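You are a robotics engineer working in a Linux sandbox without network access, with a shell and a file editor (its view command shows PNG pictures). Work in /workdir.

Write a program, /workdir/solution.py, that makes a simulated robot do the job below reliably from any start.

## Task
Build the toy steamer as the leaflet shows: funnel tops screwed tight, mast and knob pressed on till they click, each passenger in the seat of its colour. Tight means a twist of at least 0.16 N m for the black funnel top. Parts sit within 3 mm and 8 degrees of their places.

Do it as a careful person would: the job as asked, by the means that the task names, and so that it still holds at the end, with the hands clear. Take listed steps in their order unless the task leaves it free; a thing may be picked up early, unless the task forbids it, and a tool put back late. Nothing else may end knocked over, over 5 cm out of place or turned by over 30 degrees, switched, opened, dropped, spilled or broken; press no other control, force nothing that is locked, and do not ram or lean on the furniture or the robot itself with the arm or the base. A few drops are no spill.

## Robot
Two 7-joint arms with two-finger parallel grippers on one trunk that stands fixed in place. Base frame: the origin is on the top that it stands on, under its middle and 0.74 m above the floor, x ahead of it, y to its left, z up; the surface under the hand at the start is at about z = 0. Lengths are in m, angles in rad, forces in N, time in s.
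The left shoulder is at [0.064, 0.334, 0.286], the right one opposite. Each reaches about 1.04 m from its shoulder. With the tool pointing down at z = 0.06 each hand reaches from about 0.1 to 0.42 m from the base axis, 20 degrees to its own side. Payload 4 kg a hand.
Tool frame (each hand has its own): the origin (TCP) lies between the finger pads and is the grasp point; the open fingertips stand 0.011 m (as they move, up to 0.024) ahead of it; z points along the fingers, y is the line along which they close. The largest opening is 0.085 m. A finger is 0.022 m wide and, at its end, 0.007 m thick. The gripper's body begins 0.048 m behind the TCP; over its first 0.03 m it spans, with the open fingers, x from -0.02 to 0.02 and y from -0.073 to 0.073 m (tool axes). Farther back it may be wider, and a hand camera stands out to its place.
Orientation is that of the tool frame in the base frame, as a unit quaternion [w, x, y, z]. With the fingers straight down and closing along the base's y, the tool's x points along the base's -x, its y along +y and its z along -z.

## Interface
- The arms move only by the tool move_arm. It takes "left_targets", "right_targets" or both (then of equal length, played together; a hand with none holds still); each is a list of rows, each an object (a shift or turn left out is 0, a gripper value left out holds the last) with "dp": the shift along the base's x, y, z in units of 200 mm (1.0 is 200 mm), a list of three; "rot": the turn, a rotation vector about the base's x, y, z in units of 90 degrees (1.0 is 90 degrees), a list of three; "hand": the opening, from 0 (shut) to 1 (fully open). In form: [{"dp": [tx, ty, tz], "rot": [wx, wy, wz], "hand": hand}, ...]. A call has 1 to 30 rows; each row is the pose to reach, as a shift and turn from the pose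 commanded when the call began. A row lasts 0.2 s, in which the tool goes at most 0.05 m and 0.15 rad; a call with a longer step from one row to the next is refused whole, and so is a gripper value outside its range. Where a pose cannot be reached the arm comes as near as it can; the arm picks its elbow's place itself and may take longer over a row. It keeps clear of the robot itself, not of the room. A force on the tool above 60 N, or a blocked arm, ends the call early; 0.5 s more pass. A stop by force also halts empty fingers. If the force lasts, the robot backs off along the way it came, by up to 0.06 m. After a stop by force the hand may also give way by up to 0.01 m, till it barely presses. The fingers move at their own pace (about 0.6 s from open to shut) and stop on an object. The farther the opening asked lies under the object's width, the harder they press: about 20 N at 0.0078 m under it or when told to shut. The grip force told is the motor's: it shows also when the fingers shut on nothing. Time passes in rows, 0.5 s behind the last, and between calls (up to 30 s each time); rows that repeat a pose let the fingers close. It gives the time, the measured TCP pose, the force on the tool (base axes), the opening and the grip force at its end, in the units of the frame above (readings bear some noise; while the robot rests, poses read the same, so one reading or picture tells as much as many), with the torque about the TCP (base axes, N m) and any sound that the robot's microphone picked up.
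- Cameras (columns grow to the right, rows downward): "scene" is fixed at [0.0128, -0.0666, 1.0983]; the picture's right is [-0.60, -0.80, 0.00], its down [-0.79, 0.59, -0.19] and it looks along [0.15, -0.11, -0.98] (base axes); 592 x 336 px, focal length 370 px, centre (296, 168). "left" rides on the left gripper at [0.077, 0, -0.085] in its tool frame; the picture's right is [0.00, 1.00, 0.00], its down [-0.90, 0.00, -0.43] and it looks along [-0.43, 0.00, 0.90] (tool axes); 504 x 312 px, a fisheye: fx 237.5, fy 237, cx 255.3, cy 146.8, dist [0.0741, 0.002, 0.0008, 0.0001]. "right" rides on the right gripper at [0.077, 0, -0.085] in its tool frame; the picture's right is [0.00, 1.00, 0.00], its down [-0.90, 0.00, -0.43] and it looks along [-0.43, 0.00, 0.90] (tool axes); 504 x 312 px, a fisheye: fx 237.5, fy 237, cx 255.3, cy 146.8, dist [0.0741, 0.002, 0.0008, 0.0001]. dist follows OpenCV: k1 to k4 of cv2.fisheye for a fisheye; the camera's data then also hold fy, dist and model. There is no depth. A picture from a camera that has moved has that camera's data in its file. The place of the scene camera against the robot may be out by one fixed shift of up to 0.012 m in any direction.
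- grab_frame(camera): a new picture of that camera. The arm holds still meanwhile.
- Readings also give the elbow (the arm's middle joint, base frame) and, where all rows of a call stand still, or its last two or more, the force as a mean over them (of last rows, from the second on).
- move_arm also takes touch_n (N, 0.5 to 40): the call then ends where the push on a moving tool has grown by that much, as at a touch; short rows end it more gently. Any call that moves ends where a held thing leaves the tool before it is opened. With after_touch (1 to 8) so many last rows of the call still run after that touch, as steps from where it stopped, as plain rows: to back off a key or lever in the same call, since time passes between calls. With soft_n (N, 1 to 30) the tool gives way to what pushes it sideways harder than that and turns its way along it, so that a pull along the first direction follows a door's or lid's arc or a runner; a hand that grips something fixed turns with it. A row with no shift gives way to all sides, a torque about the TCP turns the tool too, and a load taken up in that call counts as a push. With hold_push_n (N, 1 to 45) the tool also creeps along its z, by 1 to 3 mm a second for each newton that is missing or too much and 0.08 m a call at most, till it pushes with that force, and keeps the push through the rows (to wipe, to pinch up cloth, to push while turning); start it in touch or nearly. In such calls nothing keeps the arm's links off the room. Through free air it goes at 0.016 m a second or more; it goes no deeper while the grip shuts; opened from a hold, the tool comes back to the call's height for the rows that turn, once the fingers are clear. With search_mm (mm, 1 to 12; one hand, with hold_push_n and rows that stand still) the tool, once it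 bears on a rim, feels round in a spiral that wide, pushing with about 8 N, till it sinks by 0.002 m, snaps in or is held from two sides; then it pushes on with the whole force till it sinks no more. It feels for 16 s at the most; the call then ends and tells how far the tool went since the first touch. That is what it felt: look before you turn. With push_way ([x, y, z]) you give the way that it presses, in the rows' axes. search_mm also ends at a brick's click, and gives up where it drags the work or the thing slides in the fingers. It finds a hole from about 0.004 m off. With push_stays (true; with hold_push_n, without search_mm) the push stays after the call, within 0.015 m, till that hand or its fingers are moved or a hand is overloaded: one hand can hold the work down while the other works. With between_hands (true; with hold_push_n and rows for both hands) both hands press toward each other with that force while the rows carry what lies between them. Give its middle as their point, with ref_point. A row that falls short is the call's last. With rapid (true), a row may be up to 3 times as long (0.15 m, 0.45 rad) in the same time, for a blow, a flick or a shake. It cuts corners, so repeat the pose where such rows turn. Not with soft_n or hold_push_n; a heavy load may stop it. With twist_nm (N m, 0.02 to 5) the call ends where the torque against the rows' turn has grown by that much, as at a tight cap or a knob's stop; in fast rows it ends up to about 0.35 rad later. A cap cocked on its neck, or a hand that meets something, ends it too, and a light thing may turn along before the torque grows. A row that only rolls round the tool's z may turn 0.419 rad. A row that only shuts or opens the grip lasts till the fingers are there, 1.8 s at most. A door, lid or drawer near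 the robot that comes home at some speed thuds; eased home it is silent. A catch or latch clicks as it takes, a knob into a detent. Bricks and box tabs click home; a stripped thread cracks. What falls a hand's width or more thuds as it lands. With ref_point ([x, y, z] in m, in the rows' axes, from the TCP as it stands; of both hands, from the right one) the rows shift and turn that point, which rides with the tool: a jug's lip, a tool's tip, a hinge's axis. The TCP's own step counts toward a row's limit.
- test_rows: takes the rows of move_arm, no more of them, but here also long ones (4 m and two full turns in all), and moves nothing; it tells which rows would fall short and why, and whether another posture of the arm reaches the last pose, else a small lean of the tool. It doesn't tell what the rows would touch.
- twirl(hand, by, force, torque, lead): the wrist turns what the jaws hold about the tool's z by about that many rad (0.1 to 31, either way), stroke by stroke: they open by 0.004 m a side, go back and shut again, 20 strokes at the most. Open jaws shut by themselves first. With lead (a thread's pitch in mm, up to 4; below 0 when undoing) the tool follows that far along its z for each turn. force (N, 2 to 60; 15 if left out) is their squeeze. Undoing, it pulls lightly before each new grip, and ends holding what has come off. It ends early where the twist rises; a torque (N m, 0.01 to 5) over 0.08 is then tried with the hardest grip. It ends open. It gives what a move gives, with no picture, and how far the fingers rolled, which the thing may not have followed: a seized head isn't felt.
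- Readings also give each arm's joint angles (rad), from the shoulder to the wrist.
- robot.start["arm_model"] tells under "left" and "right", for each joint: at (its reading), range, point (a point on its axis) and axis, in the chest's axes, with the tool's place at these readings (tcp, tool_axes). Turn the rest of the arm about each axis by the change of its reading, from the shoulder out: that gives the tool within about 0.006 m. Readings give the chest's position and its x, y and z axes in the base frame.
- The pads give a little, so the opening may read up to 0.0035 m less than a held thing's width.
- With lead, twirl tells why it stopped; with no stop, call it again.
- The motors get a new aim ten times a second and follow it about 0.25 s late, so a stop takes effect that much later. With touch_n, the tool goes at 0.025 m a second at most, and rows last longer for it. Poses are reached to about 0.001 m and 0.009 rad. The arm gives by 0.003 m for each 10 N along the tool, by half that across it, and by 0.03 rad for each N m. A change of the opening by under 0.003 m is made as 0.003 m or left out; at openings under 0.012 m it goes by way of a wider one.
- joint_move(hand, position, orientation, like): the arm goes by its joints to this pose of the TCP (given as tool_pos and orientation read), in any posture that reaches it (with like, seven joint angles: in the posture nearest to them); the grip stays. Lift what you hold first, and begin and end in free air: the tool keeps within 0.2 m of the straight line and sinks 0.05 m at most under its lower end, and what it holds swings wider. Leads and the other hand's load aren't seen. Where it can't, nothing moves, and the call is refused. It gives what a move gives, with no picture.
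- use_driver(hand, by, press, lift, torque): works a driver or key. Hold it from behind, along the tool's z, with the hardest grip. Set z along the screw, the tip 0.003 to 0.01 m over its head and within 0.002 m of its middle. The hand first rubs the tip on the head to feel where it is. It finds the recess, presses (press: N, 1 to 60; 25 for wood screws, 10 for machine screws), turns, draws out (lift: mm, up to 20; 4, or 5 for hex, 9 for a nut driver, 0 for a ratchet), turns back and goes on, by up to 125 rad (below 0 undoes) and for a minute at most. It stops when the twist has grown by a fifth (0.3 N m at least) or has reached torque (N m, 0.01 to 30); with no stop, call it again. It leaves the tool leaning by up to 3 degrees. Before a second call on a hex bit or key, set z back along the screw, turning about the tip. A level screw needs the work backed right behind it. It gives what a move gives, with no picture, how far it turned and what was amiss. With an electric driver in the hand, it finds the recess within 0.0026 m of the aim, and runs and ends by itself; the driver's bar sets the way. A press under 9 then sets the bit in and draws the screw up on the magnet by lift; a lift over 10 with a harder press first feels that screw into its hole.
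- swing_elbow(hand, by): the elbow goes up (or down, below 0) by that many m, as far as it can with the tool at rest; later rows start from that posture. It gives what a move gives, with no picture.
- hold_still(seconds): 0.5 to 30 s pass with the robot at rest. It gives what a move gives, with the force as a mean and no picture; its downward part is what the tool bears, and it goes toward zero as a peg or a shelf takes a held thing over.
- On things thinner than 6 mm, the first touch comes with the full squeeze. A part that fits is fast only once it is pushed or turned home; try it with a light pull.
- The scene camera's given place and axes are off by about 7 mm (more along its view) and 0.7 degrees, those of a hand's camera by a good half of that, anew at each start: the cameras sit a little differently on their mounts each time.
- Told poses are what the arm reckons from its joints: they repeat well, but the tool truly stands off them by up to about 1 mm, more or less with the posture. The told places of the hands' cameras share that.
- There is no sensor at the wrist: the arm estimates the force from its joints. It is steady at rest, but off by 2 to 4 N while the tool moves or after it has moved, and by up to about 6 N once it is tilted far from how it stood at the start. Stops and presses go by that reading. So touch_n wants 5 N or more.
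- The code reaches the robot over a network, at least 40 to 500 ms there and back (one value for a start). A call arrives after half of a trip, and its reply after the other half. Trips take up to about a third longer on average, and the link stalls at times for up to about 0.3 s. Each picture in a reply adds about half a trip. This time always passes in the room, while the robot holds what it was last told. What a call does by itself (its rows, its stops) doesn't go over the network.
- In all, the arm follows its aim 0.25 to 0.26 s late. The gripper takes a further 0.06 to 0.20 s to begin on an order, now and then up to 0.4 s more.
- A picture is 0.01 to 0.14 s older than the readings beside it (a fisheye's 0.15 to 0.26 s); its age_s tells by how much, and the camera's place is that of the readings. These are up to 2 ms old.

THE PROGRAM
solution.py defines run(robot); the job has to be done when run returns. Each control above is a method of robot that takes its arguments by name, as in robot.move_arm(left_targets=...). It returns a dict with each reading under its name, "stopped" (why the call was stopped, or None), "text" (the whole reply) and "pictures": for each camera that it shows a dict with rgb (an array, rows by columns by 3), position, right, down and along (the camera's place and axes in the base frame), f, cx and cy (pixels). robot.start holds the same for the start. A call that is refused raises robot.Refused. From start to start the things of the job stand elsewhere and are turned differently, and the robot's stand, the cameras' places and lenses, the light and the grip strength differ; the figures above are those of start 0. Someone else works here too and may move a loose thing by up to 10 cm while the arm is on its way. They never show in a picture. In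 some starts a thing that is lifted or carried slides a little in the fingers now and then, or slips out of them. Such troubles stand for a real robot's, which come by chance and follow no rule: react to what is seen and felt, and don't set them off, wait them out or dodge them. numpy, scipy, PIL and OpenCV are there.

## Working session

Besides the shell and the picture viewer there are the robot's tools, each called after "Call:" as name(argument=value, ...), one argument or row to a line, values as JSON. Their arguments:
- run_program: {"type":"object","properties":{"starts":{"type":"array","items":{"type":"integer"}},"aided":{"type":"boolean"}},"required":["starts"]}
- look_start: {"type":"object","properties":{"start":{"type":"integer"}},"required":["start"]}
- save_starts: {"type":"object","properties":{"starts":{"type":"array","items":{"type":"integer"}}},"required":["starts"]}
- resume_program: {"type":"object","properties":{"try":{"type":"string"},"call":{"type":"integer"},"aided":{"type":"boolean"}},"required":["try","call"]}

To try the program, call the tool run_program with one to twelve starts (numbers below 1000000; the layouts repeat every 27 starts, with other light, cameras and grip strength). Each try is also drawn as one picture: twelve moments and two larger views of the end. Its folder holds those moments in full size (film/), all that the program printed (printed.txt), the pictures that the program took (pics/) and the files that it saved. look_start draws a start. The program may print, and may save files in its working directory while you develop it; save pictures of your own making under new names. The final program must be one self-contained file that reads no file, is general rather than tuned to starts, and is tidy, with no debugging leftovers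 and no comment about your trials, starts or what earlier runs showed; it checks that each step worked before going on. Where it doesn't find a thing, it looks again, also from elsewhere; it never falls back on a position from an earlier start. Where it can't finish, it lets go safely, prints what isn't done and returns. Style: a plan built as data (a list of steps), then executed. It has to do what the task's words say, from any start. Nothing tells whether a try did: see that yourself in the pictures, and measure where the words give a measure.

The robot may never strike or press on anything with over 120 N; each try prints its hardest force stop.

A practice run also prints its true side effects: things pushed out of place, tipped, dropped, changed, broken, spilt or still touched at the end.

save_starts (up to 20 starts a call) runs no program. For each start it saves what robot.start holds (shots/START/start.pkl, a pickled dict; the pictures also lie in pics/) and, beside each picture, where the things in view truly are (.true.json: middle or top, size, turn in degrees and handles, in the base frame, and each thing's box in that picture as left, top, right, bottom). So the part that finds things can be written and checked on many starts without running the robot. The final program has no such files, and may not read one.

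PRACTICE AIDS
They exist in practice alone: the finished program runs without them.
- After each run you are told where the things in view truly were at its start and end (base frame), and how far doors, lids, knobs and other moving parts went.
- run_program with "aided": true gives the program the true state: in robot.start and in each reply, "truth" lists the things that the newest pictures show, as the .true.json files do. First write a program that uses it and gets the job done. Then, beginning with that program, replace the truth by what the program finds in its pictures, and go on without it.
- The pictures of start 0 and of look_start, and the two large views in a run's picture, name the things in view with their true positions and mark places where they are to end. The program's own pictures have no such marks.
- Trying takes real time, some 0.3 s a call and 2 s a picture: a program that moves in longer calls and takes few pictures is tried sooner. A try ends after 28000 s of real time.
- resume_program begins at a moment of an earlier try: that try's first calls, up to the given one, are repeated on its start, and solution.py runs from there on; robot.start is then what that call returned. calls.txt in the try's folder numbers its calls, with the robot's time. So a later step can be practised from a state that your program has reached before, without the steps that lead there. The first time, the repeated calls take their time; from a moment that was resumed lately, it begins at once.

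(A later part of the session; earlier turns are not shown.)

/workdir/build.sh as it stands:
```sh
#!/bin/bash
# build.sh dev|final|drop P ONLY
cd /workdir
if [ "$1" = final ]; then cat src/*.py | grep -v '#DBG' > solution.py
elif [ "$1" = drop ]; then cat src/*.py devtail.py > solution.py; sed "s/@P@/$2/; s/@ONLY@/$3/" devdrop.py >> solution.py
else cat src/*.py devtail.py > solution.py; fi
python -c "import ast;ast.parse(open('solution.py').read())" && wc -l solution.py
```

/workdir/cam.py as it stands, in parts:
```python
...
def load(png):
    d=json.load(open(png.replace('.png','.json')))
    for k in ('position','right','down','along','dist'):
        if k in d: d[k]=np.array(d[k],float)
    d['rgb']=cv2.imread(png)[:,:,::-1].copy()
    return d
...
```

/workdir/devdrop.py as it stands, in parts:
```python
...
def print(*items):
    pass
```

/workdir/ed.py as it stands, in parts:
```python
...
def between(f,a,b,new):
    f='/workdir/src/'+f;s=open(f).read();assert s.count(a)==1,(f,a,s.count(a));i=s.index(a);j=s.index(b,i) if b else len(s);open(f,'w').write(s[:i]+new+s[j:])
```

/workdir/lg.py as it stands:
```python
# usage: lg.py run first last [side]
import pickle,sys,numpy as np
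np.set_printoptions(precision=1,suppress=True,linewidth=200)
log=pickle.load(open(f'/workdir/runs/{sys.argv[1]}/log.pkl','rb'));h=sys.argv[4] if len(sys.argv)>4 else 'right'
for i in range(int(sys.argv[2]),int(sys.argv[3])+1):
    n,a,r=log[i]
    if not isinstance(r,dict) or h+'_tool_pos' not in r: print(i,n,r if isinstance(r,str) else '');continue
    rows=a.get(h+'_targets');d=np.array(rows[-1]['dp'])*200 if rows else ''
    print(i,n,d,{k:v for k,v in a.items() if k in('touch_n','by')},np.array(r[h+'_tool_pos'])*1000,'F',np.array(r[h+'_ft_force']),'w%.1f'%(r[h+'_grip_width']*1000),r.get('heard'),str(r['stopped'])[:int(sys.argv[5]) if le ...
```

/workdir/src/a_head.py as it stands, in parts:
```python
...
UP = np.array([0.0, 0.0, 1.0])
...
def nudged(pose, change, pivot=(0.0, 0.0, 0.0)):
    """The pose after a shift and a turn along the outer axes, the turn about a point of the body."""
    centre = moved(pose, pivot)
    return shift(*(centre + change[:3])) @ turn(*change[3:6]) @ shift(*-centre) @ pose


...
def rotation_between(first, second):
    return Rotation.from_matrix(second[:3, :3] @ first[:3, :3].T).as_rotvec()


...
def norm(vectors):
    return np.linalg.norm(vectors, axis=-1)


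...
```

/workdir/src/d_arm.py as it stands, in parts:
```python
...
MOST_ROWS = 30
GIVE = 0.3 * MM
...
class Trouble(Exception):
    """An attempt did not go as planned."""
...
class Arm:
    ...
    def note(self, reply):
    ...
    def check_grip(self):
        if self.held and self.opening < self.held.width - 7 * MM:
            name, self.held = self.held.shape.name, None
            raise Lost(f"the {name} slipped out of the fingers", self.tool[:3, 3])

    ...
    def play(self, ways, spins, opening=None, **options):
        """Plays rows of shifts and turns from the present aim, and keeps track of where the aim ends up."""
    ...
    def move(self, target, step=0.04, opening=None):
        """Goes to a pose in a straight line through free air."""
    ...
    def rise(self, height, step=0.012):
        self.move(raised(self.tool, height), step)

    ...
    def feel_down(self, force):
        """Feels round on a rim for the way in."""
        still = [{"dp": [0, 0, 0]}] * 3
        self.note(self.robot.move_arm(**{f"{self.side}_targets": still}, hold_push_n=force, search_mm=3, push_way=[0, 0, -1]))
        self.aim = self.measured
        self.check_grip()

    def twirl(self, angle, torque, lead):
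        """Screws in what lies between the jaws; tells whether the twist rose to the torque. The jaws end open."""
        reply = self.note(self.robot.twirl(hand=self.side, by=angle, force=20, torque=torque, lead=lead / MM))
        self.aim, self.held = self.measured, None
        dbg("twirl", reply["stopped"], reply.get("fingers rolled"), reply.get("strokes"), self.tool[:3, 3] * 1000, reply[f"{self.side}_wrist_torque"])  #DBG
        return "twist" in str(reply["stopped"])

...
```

```bash
cd /workdir && python lg.py 018_start11 164 178 left 60; sed -n 134,146p runs/018_start11/dbg.txt; echo; python lg.py 018_start4 118 127 left 60; sed -n 90,97p runs/018_start4/dbg.txt; python lg.py 018_start5 100 110 left 60; sed -n 82,88p runs/018_start5/dbg.txt
```

```text
164 move_arm [ 0.  -0.6  0.3] {} [ 307.2 -138.7  228.4] F [ 2.   0.6 -1.3] w54.0 None None
165 move_arm [ -0.  -0. -45.] {'touch_n': 6} [ 307.5 -138.5  182.4] F [0.8 0.9 1.3] w54.0 None None
166 hold_still  {} [ 307.3 -138.5  182.9] F [0.9 0.9 1.2] w54.0 None None
167 grab_frame 
168 move_arm [-0.3 -0.1 -0.1] {} [ 307.3 -138.5  182.8] F [0.8 0.9 1.2] w54.0 None None
169 move_arm [  -0.    -0.  -105.5] {'touch_n': 6} [ 307.2 -138.4   94.1] F [1.5 1.1 3.4] w54.0 None stopped in row 25 (left hand): the force on the tool changed
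170 move_arm [0. 0. 5.] {} [ 306.9 -137.8   98.9] F [0.9 0.9 0.4] w54.0 None None
171 hold_still  {} [ 306.9 -137.9   98.9] F [0.9 0.9 0.4] w54.0 None None
172 grab_frame 
173 move_arm [ 0.3  0.2 -0.2] {} [ 306.9 -137.9   98.9] F [0.9 1.  0.4] w54.0 None None
174 move_arm [ -0.   -0.  -21.7] {'touch_n': 6} [ 307.8 -138.4   94.1] F [1.1 2.6 0.1] w54.0 None stopped in row 4 (left hand): the force on the tool changed 
175 move_arm [0 0 0] {} [ 306.3 -134.8   91.8] F [-1.4  1.3 10. ] w54.0 None None
176 move_arm [0. 0. 5.] {} [ 306.4 -134.8   92.3] F [ 1.3 -1.   1.2] w54.0 None None
177 hold_still  {} [ 306.3 -134.8   92.3] F [ 2.2 -1.8  1.2] w54.0 None None
178 move_arm [  0.    0.  127.2] {} [ 305.2 -133.8  219.4] F [ 0.8  0.9 -0.9] w54.0 None None
 167 in hand [ 0.   -0.    0.01] [0.88 e0.97 c0.88]
 167 line up [-0.32 -0.14 -0.1 ] [ 0.   -0.   -0.07] [-0.05 -0.19 -0.06]
 169   >> move_arm None stopped in row 25 (left hand): the force on the tool changed by as much as was asked; the commanded pose now l
 169 lowered 14.24 [ 0.17  0.05 -0.  ]
 172 hull [-0.19  0.25  0.  ] -0.22 [0.45 e0.91 c0.97]
 172 in hand [-0.01  0.02 -0.07] [0.73 e0.98 c1.00]
 172 line up [ 0.29  0.23 -0.24] [ 0.   -0.   -0.22] [-0.13  0.55 -0.2 ]
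 174   >> move_arm None stopped in row 4 (left hand): the force on the tool changed by as much as was asked; the commanded pose now li
 174 lowered 14.48 [ 0.49 -0.18 -0.  ]
 175 felt 12.18
 177 TROUBLE the left arm did not get there (out of reach)
 178 cross left 0.16 [ 0.42 -0.14  0.16]
 182 in hand [-0.33 -0.17  1.84] [0.88 e0.70 c0.88]

118 hold_still  {} [410.2   1.   47.6] F [ 0.1  0.1 -0.1] w78.4 None None
119 grab_frame 
120 move_arm [-0.2 -0.4 -0.4] {} [410.3   1.1  47.5] F [0.  0.3 0. ] w78.4 None None
121 move_arm [ -0.   -0.  -18.6] {'touch_n': 8} [409.7   1.3  29.2] F [-0.1  1.5  1.1] w78.4 None None
122 move_arm [0. 0. 0.] {} [411.6   0.4  41.2] F [-1.   2.6 10. ] w30.1 None stopped in row 1 (left hand): the held thing left the tool; 
123 hold_still  {} [413.   -0.3  42.6] F [-0.4  1.2  8.9] w0.0 None None
124 move_arm [0. 0. 0.] {} [412.6  -0.   42.9] F [-0.1 -0.2  0.1] w78.7 None None
125 move_arm [  0.   0. 177.] {} [411.5   0.5 215.6] F [0.8 1.2 1.5] w78.7 None None
126 hold_still  {} [411.5   0.5 215.4] F [0.8 1.1 1.5] w78.7 None None
127 joint_move  {} [410.1   0.4 117.2] F [0.  0.8 0.5] w78.7 None None
 111 cross left 0.12 [0.41 0.   0.12]
 115 look lifeboat [ 3.82 -0.63  0.  ] [1.00 e0.69 c0.95]
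 119 look lifeboat [-0.01 -0.34  0.  ] [1.00 e0.69 c0.97]
 122   >> move_arm None stopped in row 1 (left hand): the held thing left the tool; the commanded pose is now the measured one
 123 shut 0.00 [0. 0. 0.]
 124 TROUBLE the fingers did not close on the lifeboat
 126 TROUBLE the left arm did not get there (out of reach)
 126 FAILED lifeboat
100 move_arm [  0.   0. -70.] {} [309.5  44.5  88.7] F [ 1.1 -0.4  0.7] w78.1 None None
101 hold_still  {} [309.6  44.4  89. ] F [ 1.1 -0.5  0.8] w78.1 None None
102 grab_frame 
103 move_arm [-0.7  0.3 -0.2] {} [309.5  45.6  89. ] F [ 2.  -0.4  0.8] w78.1 None None
104 move_arm [ -0.   -0.  -23.1] {'touch_n': 8} [309.4  45.4  65.6] F [ 0.1 -0.1  1.5] w78.1 None None
105 move_arm [0. 0. 0.] {} [310.5  42.9  68.9] F [-0.4 -0.8  8.3] w54.3 None None
106 hold_still  {} [310.7  43.   68.9] F [-0.2 -1.5  7.7] w54.3 None None
107 grab_frame 
108 move_arm [ 0.  0. 30.] {} [309.7  44.8  95.3] F [-1.1 -0.2  0. ] w54.3 None None
109 hold_still  {} [309.6  44.8  95.1] F [-1.2 -0.3  0. ] w54.3 None None
110 move_arm [  0.    0.  124.3] {} [309.7  45.2 219.6] F [-0.3 -1.5  0.3] w54.3 None None
  94 cross left 0.16 [0.31 0.04 0.16]
  98 look lifeboat [-0.33  1.27  0.  ] [0.76 e0.98 c0.69]
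 102 look lifeboat [-0.42  0.51  0.  ] [0.75 e0.81 c0.77]
 106 shut 54.30 [0. 0. 0.]
 107 gripped [1.33 0.11 0.  ] [0.62 e0.66 c0.63]
 109 TROUBLE the left arm did not get there (out of reach)
 110 cross left 0.07 [0.39 0.04 0.07]
```

```bash
cd /workdir && python - <<'E'
import pickle,numpy as np,glob,collections,re
log=pickle.load(open('runs/018_start11/log.pkl','rb'))
for i in (174,175): print(log[i][2]['text'][:900].split('left_tool_pos')[0],'|',{k:v for k,v in log[i][2].items() if not k.startswith(('left','right','chest','text','truth','pictures'))});print()
print(log[175][2]['text'][-700:])
c=collections.Counter()
for f in glob.glob('runs/01[678]_*/log.pkl'):
    log=pickle.load(open(f,'rb'))
    for i,(n,a,r) in enumerate(log):
        if isinstance(r,dict) and r.get('stopped'): c[re.sub(r'[\d.]+','#',r['stopped']).replace('left','X').replace('right','X')]+=1
        if 'search_mm' in a:
            h='left' if 'left_targets' in a else 'right'
            P=lambda j:np.array(log[j][2][h+'_tool_pos'])*1000
            d=np.array(log[i+1][1].get(h+'_targets',[{'dp':[0,0,0]}])[-1]['dp'])*200
            print(f[5:16],i,(P(i)-P(i-1)).round(1),'F',r[h+'_ft_force'],'next',d.round(1),(P(i+1)-P(i)-d).round(1))
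for k,v in c.most_common(): print(v,k)
E
```

```text
t: 386.5
 | {'stopped': "stopped in row 4 (left hand): the force on the tool changed by as much as was asked; the commanded pose now lies on the row's line, as far along as the tool got", 't': 386.5, 'stopped in row 4 (left hand)': "the force on the tool changed by as much as was asked; the commanded pose now lies on the row's line, as far along as the tool got"}

t: 403.7
 | {'stopped': None, 't': 403.7, 'the left tool went since the first touch': [-0.0013, 0.0036, -0.0019]}

angles: [1.07, 0.73, -0.024, 1.524, 0.03, 0.883, 0.457]
left_elbow: [0.2, 0.0869, 0.6001]
right_tool_pos: [0.2894, -0.5996, 0.3008]
right_orientation: [0.002, 0.906, -0.423, 0.001]
right_ft_force: [-0.4, -0.2, -1.0]
right_mean force: [-0.39, -0.18, -0.97]
right_wrist_torque: [0.05, -0.1, -0.17]
right_grip_width: 0.0851
right_gripper_force: 0.0
right_joint angles: [-0.848, 0.124, 0.023, 1.747, -0.002, 1.267, -0.002]
right_elbow: [0.091, -0.3728, 0.7029]
left joints allow a turn about the tool's z of: [3.316, -4.363]
the left tool went since the first touch: [-0.0013, 0.0036, -0.0019]
chest position: [-0.0001, -0.0, 0.2858]
chest axes: [[1.0, 0.0, 0.0001], [0.0, 1.0, 0.0], [-0.0001, 0.0, 1.0]]
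016_start3/ 558 [ -3.2  -4.4 -25. ] F [2.2, 2.5, 0.9] next [0. 0. 0.] [ 0.1 -0.1 -0.1]
016_start8/ 271 [  1.4   3.5 -59.9] F [-0.2, 3.9, 0.2] next [0. 0. 0.] [ 0.1 -0.2 -0.1]
017_start25 316 [ -3.5  -1.3 -26.1] F [1.7, -0.2, 1.9] next [0. 0. 0.] [-0.1  0.   0. ]
018_start2/ 654 [ 0.9  2.3 -4.3] F [0.8, -0.6, 9.9] next [0. 0. 5.] [-1.5 -0.3 -2.8]
018_start2/ 660 [-3.1 -1.1 -2.1] F [5.6, -1.0, 7.4] next [0. 0. 5.] [-1.7  0.6 -2.6]
018_start2/ 703 [  2.2   0.8 -45.4] F [0.7, 0.0, 2.3] next [0. 0. 0.] [ 0.1  0.  -0.1]
016_start25 537 [ -1.3  -2.5 -24.3] F [0.8, 5.4, -0.2] next [0. 0. 0.] [ 0.   0.  -0.1]
018_start5/ 333 [-1.8  2.6 -1.7] F [1.3, 4.1, 0.8] next [0. 0. 5.] [-0.4  0.  -0.9]
018_start5/ 339 [ 0.  -0.2 -6.7] F [-4.6, 7.2, 9.3] next [0. 0. 5.] [ 0.3 -0.1 -4.7]
018_start5/ 380 [ 2.8  7.7 -1.7] F [-7.7, 5.4, 9.2] next [0. 0. 5.] [ 2.5 -0.6 -4.5]
018_start5/ 421 [-2.   2.3 -2.7] F [-5.9, 9.0, 11.1] next [0. 0. 5.] [ 1.3 -1.1 -4.4]
018_start5/ 462 [ 1.7  9.5 -1.5] F [-10.7, 6.8, 9.3] next [0. 0. 5.] [ 2.1 -0.3 -4.6]
018_start6/ 195 [  1.3  -1.2 -74.6] F [-1.5, 0.3, -2.6] next [0. 0. 0.] [-0.1 -0.1 -0.1]
018_start11 175 [-1.5  3.6 -2.3] F [-1.4, 1.3, 10.0] next [0. 0. 5.] [ 0.1  0.  -4.5]
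018_start11 216 [-1.2  2.  -2.1] F [-3.5, -1.0, 8.3] next [0. 0. 5.] [ 0.8  0.5 -4.3]
018_start11 258 [-5.1 -4.2 -2.1] F [5.5, -5.5, 5.8] next [0. 0. 5.] [-1.3  2.4 -4.8]
018_start11 393 [ 0.7  3.8 -1. ] F [-2.7, 1.3, 10.0] next [0. 0. 5.] [ 0.7  1.1 -3.9]
018_start11 433 [ 0.7  3.6 -1.4] F [-2.8, 0.2, 8.7] next [0. 0. 5.] [ 0.   2.5 -4.4]
018_start11 570 [ -0.6   0.1 -43.9] F [-1.1, -0.3, 1.2] next [0. 0. 0.] [-0.1  0.  -0.1]
018_start11 629 [ 2.2  5.8 -8.3] F [-0.3, 0.9, 1.3] next [ -0.  -0. -10.] [1.9 1.  2.1]
017_start8/ 321 [ -3.5  -2.  -26.2] F [-0.1, 0.6, 2.1] next [0. 0. 0.] [ 0.   0.  -0.1]
316 stopped in row # (X hand): the force on the tool changed by as much as was asked; the commanded pose now lies on the row's line, as far along as the tool got
35 the twist at the wrist rose to the torque asked for
10 stopped in row # (X hand): it sank and bears again, or is held from two sides; the commanded pose is now the measured one
6 stopped in row # (X hand): the held thing X the tool; the commanded pose is now the measured one
1 stopped in row # (X hand): the force on the tool passed its limit at # N (the readings are from after the stop); the commanded pose is now the measured one
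1 stopped (X hand): the held thing X the tool; the commanded pose is now the measured one
```

```bash
cd /workdir && python - <<'E'
from ed import *
between('src/d_arm.py','    def move(self, target','    def rise(','''    def move(self, target, step=0.04, tries=2):
        """Goes to a pose in a straight line through free air. A first try may only take the load off the arm."""
        way, spin = (target - self.tool)[:3, 3], rotation_between(self.tool, target)
        count = int(max(1, np.ceil(norm(way) / step), np.ceil(norm(spin) / 0.13)))
        if count >= MOST_ROWS:
            self.move(nudged(self.tool, np.r_[way, spin] / 2), step)
            return self.move(target, step)
        shares = np.r_[np.arange(1, count + 1) / count, 1][:, None]
        reply, arrived = self.play(shares * way, shares * spin)
        if reply["stopped"] or not arrived and tries == 1:
            raise Trouble(f"the {self.side} arm did not get there ({reply['stopped'] or 'out of reach'})")
        if not arrived:
            self.move(target, step, tries - 1)

''')
between('src/d_arm.py','    def feel_down(','    def twirl(','''    def feel_down(self, force):
        """Feels round on a rim for the way in, and takes the push off again if it finds none."""
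        still = {f"{self.side}_targets": [{"dp": [0, 0, 0]}] * 3}
        if not self.note(self.robot.move_arm(**still, hold_push_n=force, search_mm=3, push_way=[0, 0, -1]))["stopped"]:
            self.play(np.outer([0.5, 1, 1], 2 * force * GIVE * UP), np.zeros((3, 3)))
        self.aim = self.measured
        self.check_grip()

''')
E
grep -n "\.move(" src/*.py | grep -i opening; cat ed.py; ./build.sh dev && python undef.py
```

```text
src/d_arm.py:125:            self.move(nudged(self.tool, np.r_[way, spin] / 2), step, opening)
src/d_arm.py:126:            return self.move(target, step, opening)
src/g_builder.py:265:        arm.move(placed(arm.tool, above - fingertip(opening) * arm.tool[:3, 2]), 0.02)
def sub(f,a,b):
    f='/workdir/src/'+f;s=open(f).read();assert s.count(a)==1,(f,a,s.count(a));open(f,'w').write(s.replace(a,b))
def between(f,a,b,new):
    f='/workdir/src/'+f;s=open(f).read();assert s.count(a)==1,(f,a,s.count(a));i=s.index(a);j=s.index(b,i) if b else len(s);open(f,'w').write(s[:i]+new+s[j:])
1857 solution.py
undefined set()
unused {'__getattr__'}
attrs? set()Traceback (most recent call last):
  File "<stdin>", line 2, in <module>
  File "/workdir/ed.py", line 4, in between
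    f='/workdir/src/'+f;s=open(f).read();assert s.count(a)==1,(f,a,s.count(a));i=s.index(a);j=s.index(b,i) if b else len(s);open(f,'w').write(s[:i]+new+s[j:])
                          ~~~~^^^
FileNotFoundError: [Errno 2] No such file or directory: '/workdir/src/src/d_arm.py'
```

```bash
cd /workdir && python - <<'E'
from ed import *
between('d_arm.py','    def move(self, target','    def rise(','''    def move(self, target, step=0.04, tries=2):
        """Goes to a pose in a straight line through free air. A first try may only take the load off the arm."""
        way, spin = (target - self.tool)[:3, 3], rotation_between(self.tool, target)
        count = int(max(1, np.ceil(norm(way) / step), np.ceil(norm(spin) / 0.13)))
        if count >= MOST_ROWS:
            self.move(nudged(self.tool, np.r_[way, spin] / 2), step)
            return self.move(target, step)
        shares = np.r_[np.arange(1, count + 1) / count, 1][:, None]
        reply, arrived = self.play(shares * way, shares * spin)
        if reply["stopped"] or not arrived and tries == 1:
            raise Trouble(f"the {self.side} arm did not get there ({reply['stopped'] or 'out of reach'})")
        if not arrived:
            self.move(target, step, tries - 1)

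''')
between('d_arm.py','    def feel_down(','    def twirl(','''    def feel_down(self, force):
        """Feels round on a rim for the way in, and takes the push off again if it finds none."""
        still = {f"{self.side}_targets": [{"dp": [0, 0, 0]}] * 3}
        if not self.note(self.robot.move_arm(**still, hold_push_n=force, search_mm=3, push_way=[0, 0, -1]))["stopped"]:
            self.play(np.outer([0.5, 1, 1], 2 * force * GIVE * UP), np.zeros((3, 3)))
        self.aim = self.measured
        self.check_grip()

''')
E
./build.sh dev && python undef.py; rm -rf src_019; cp -r src src_019
```

```text
1860 solution.py
undefined set()
unused {'__getattr__'}
attrs? set()
```

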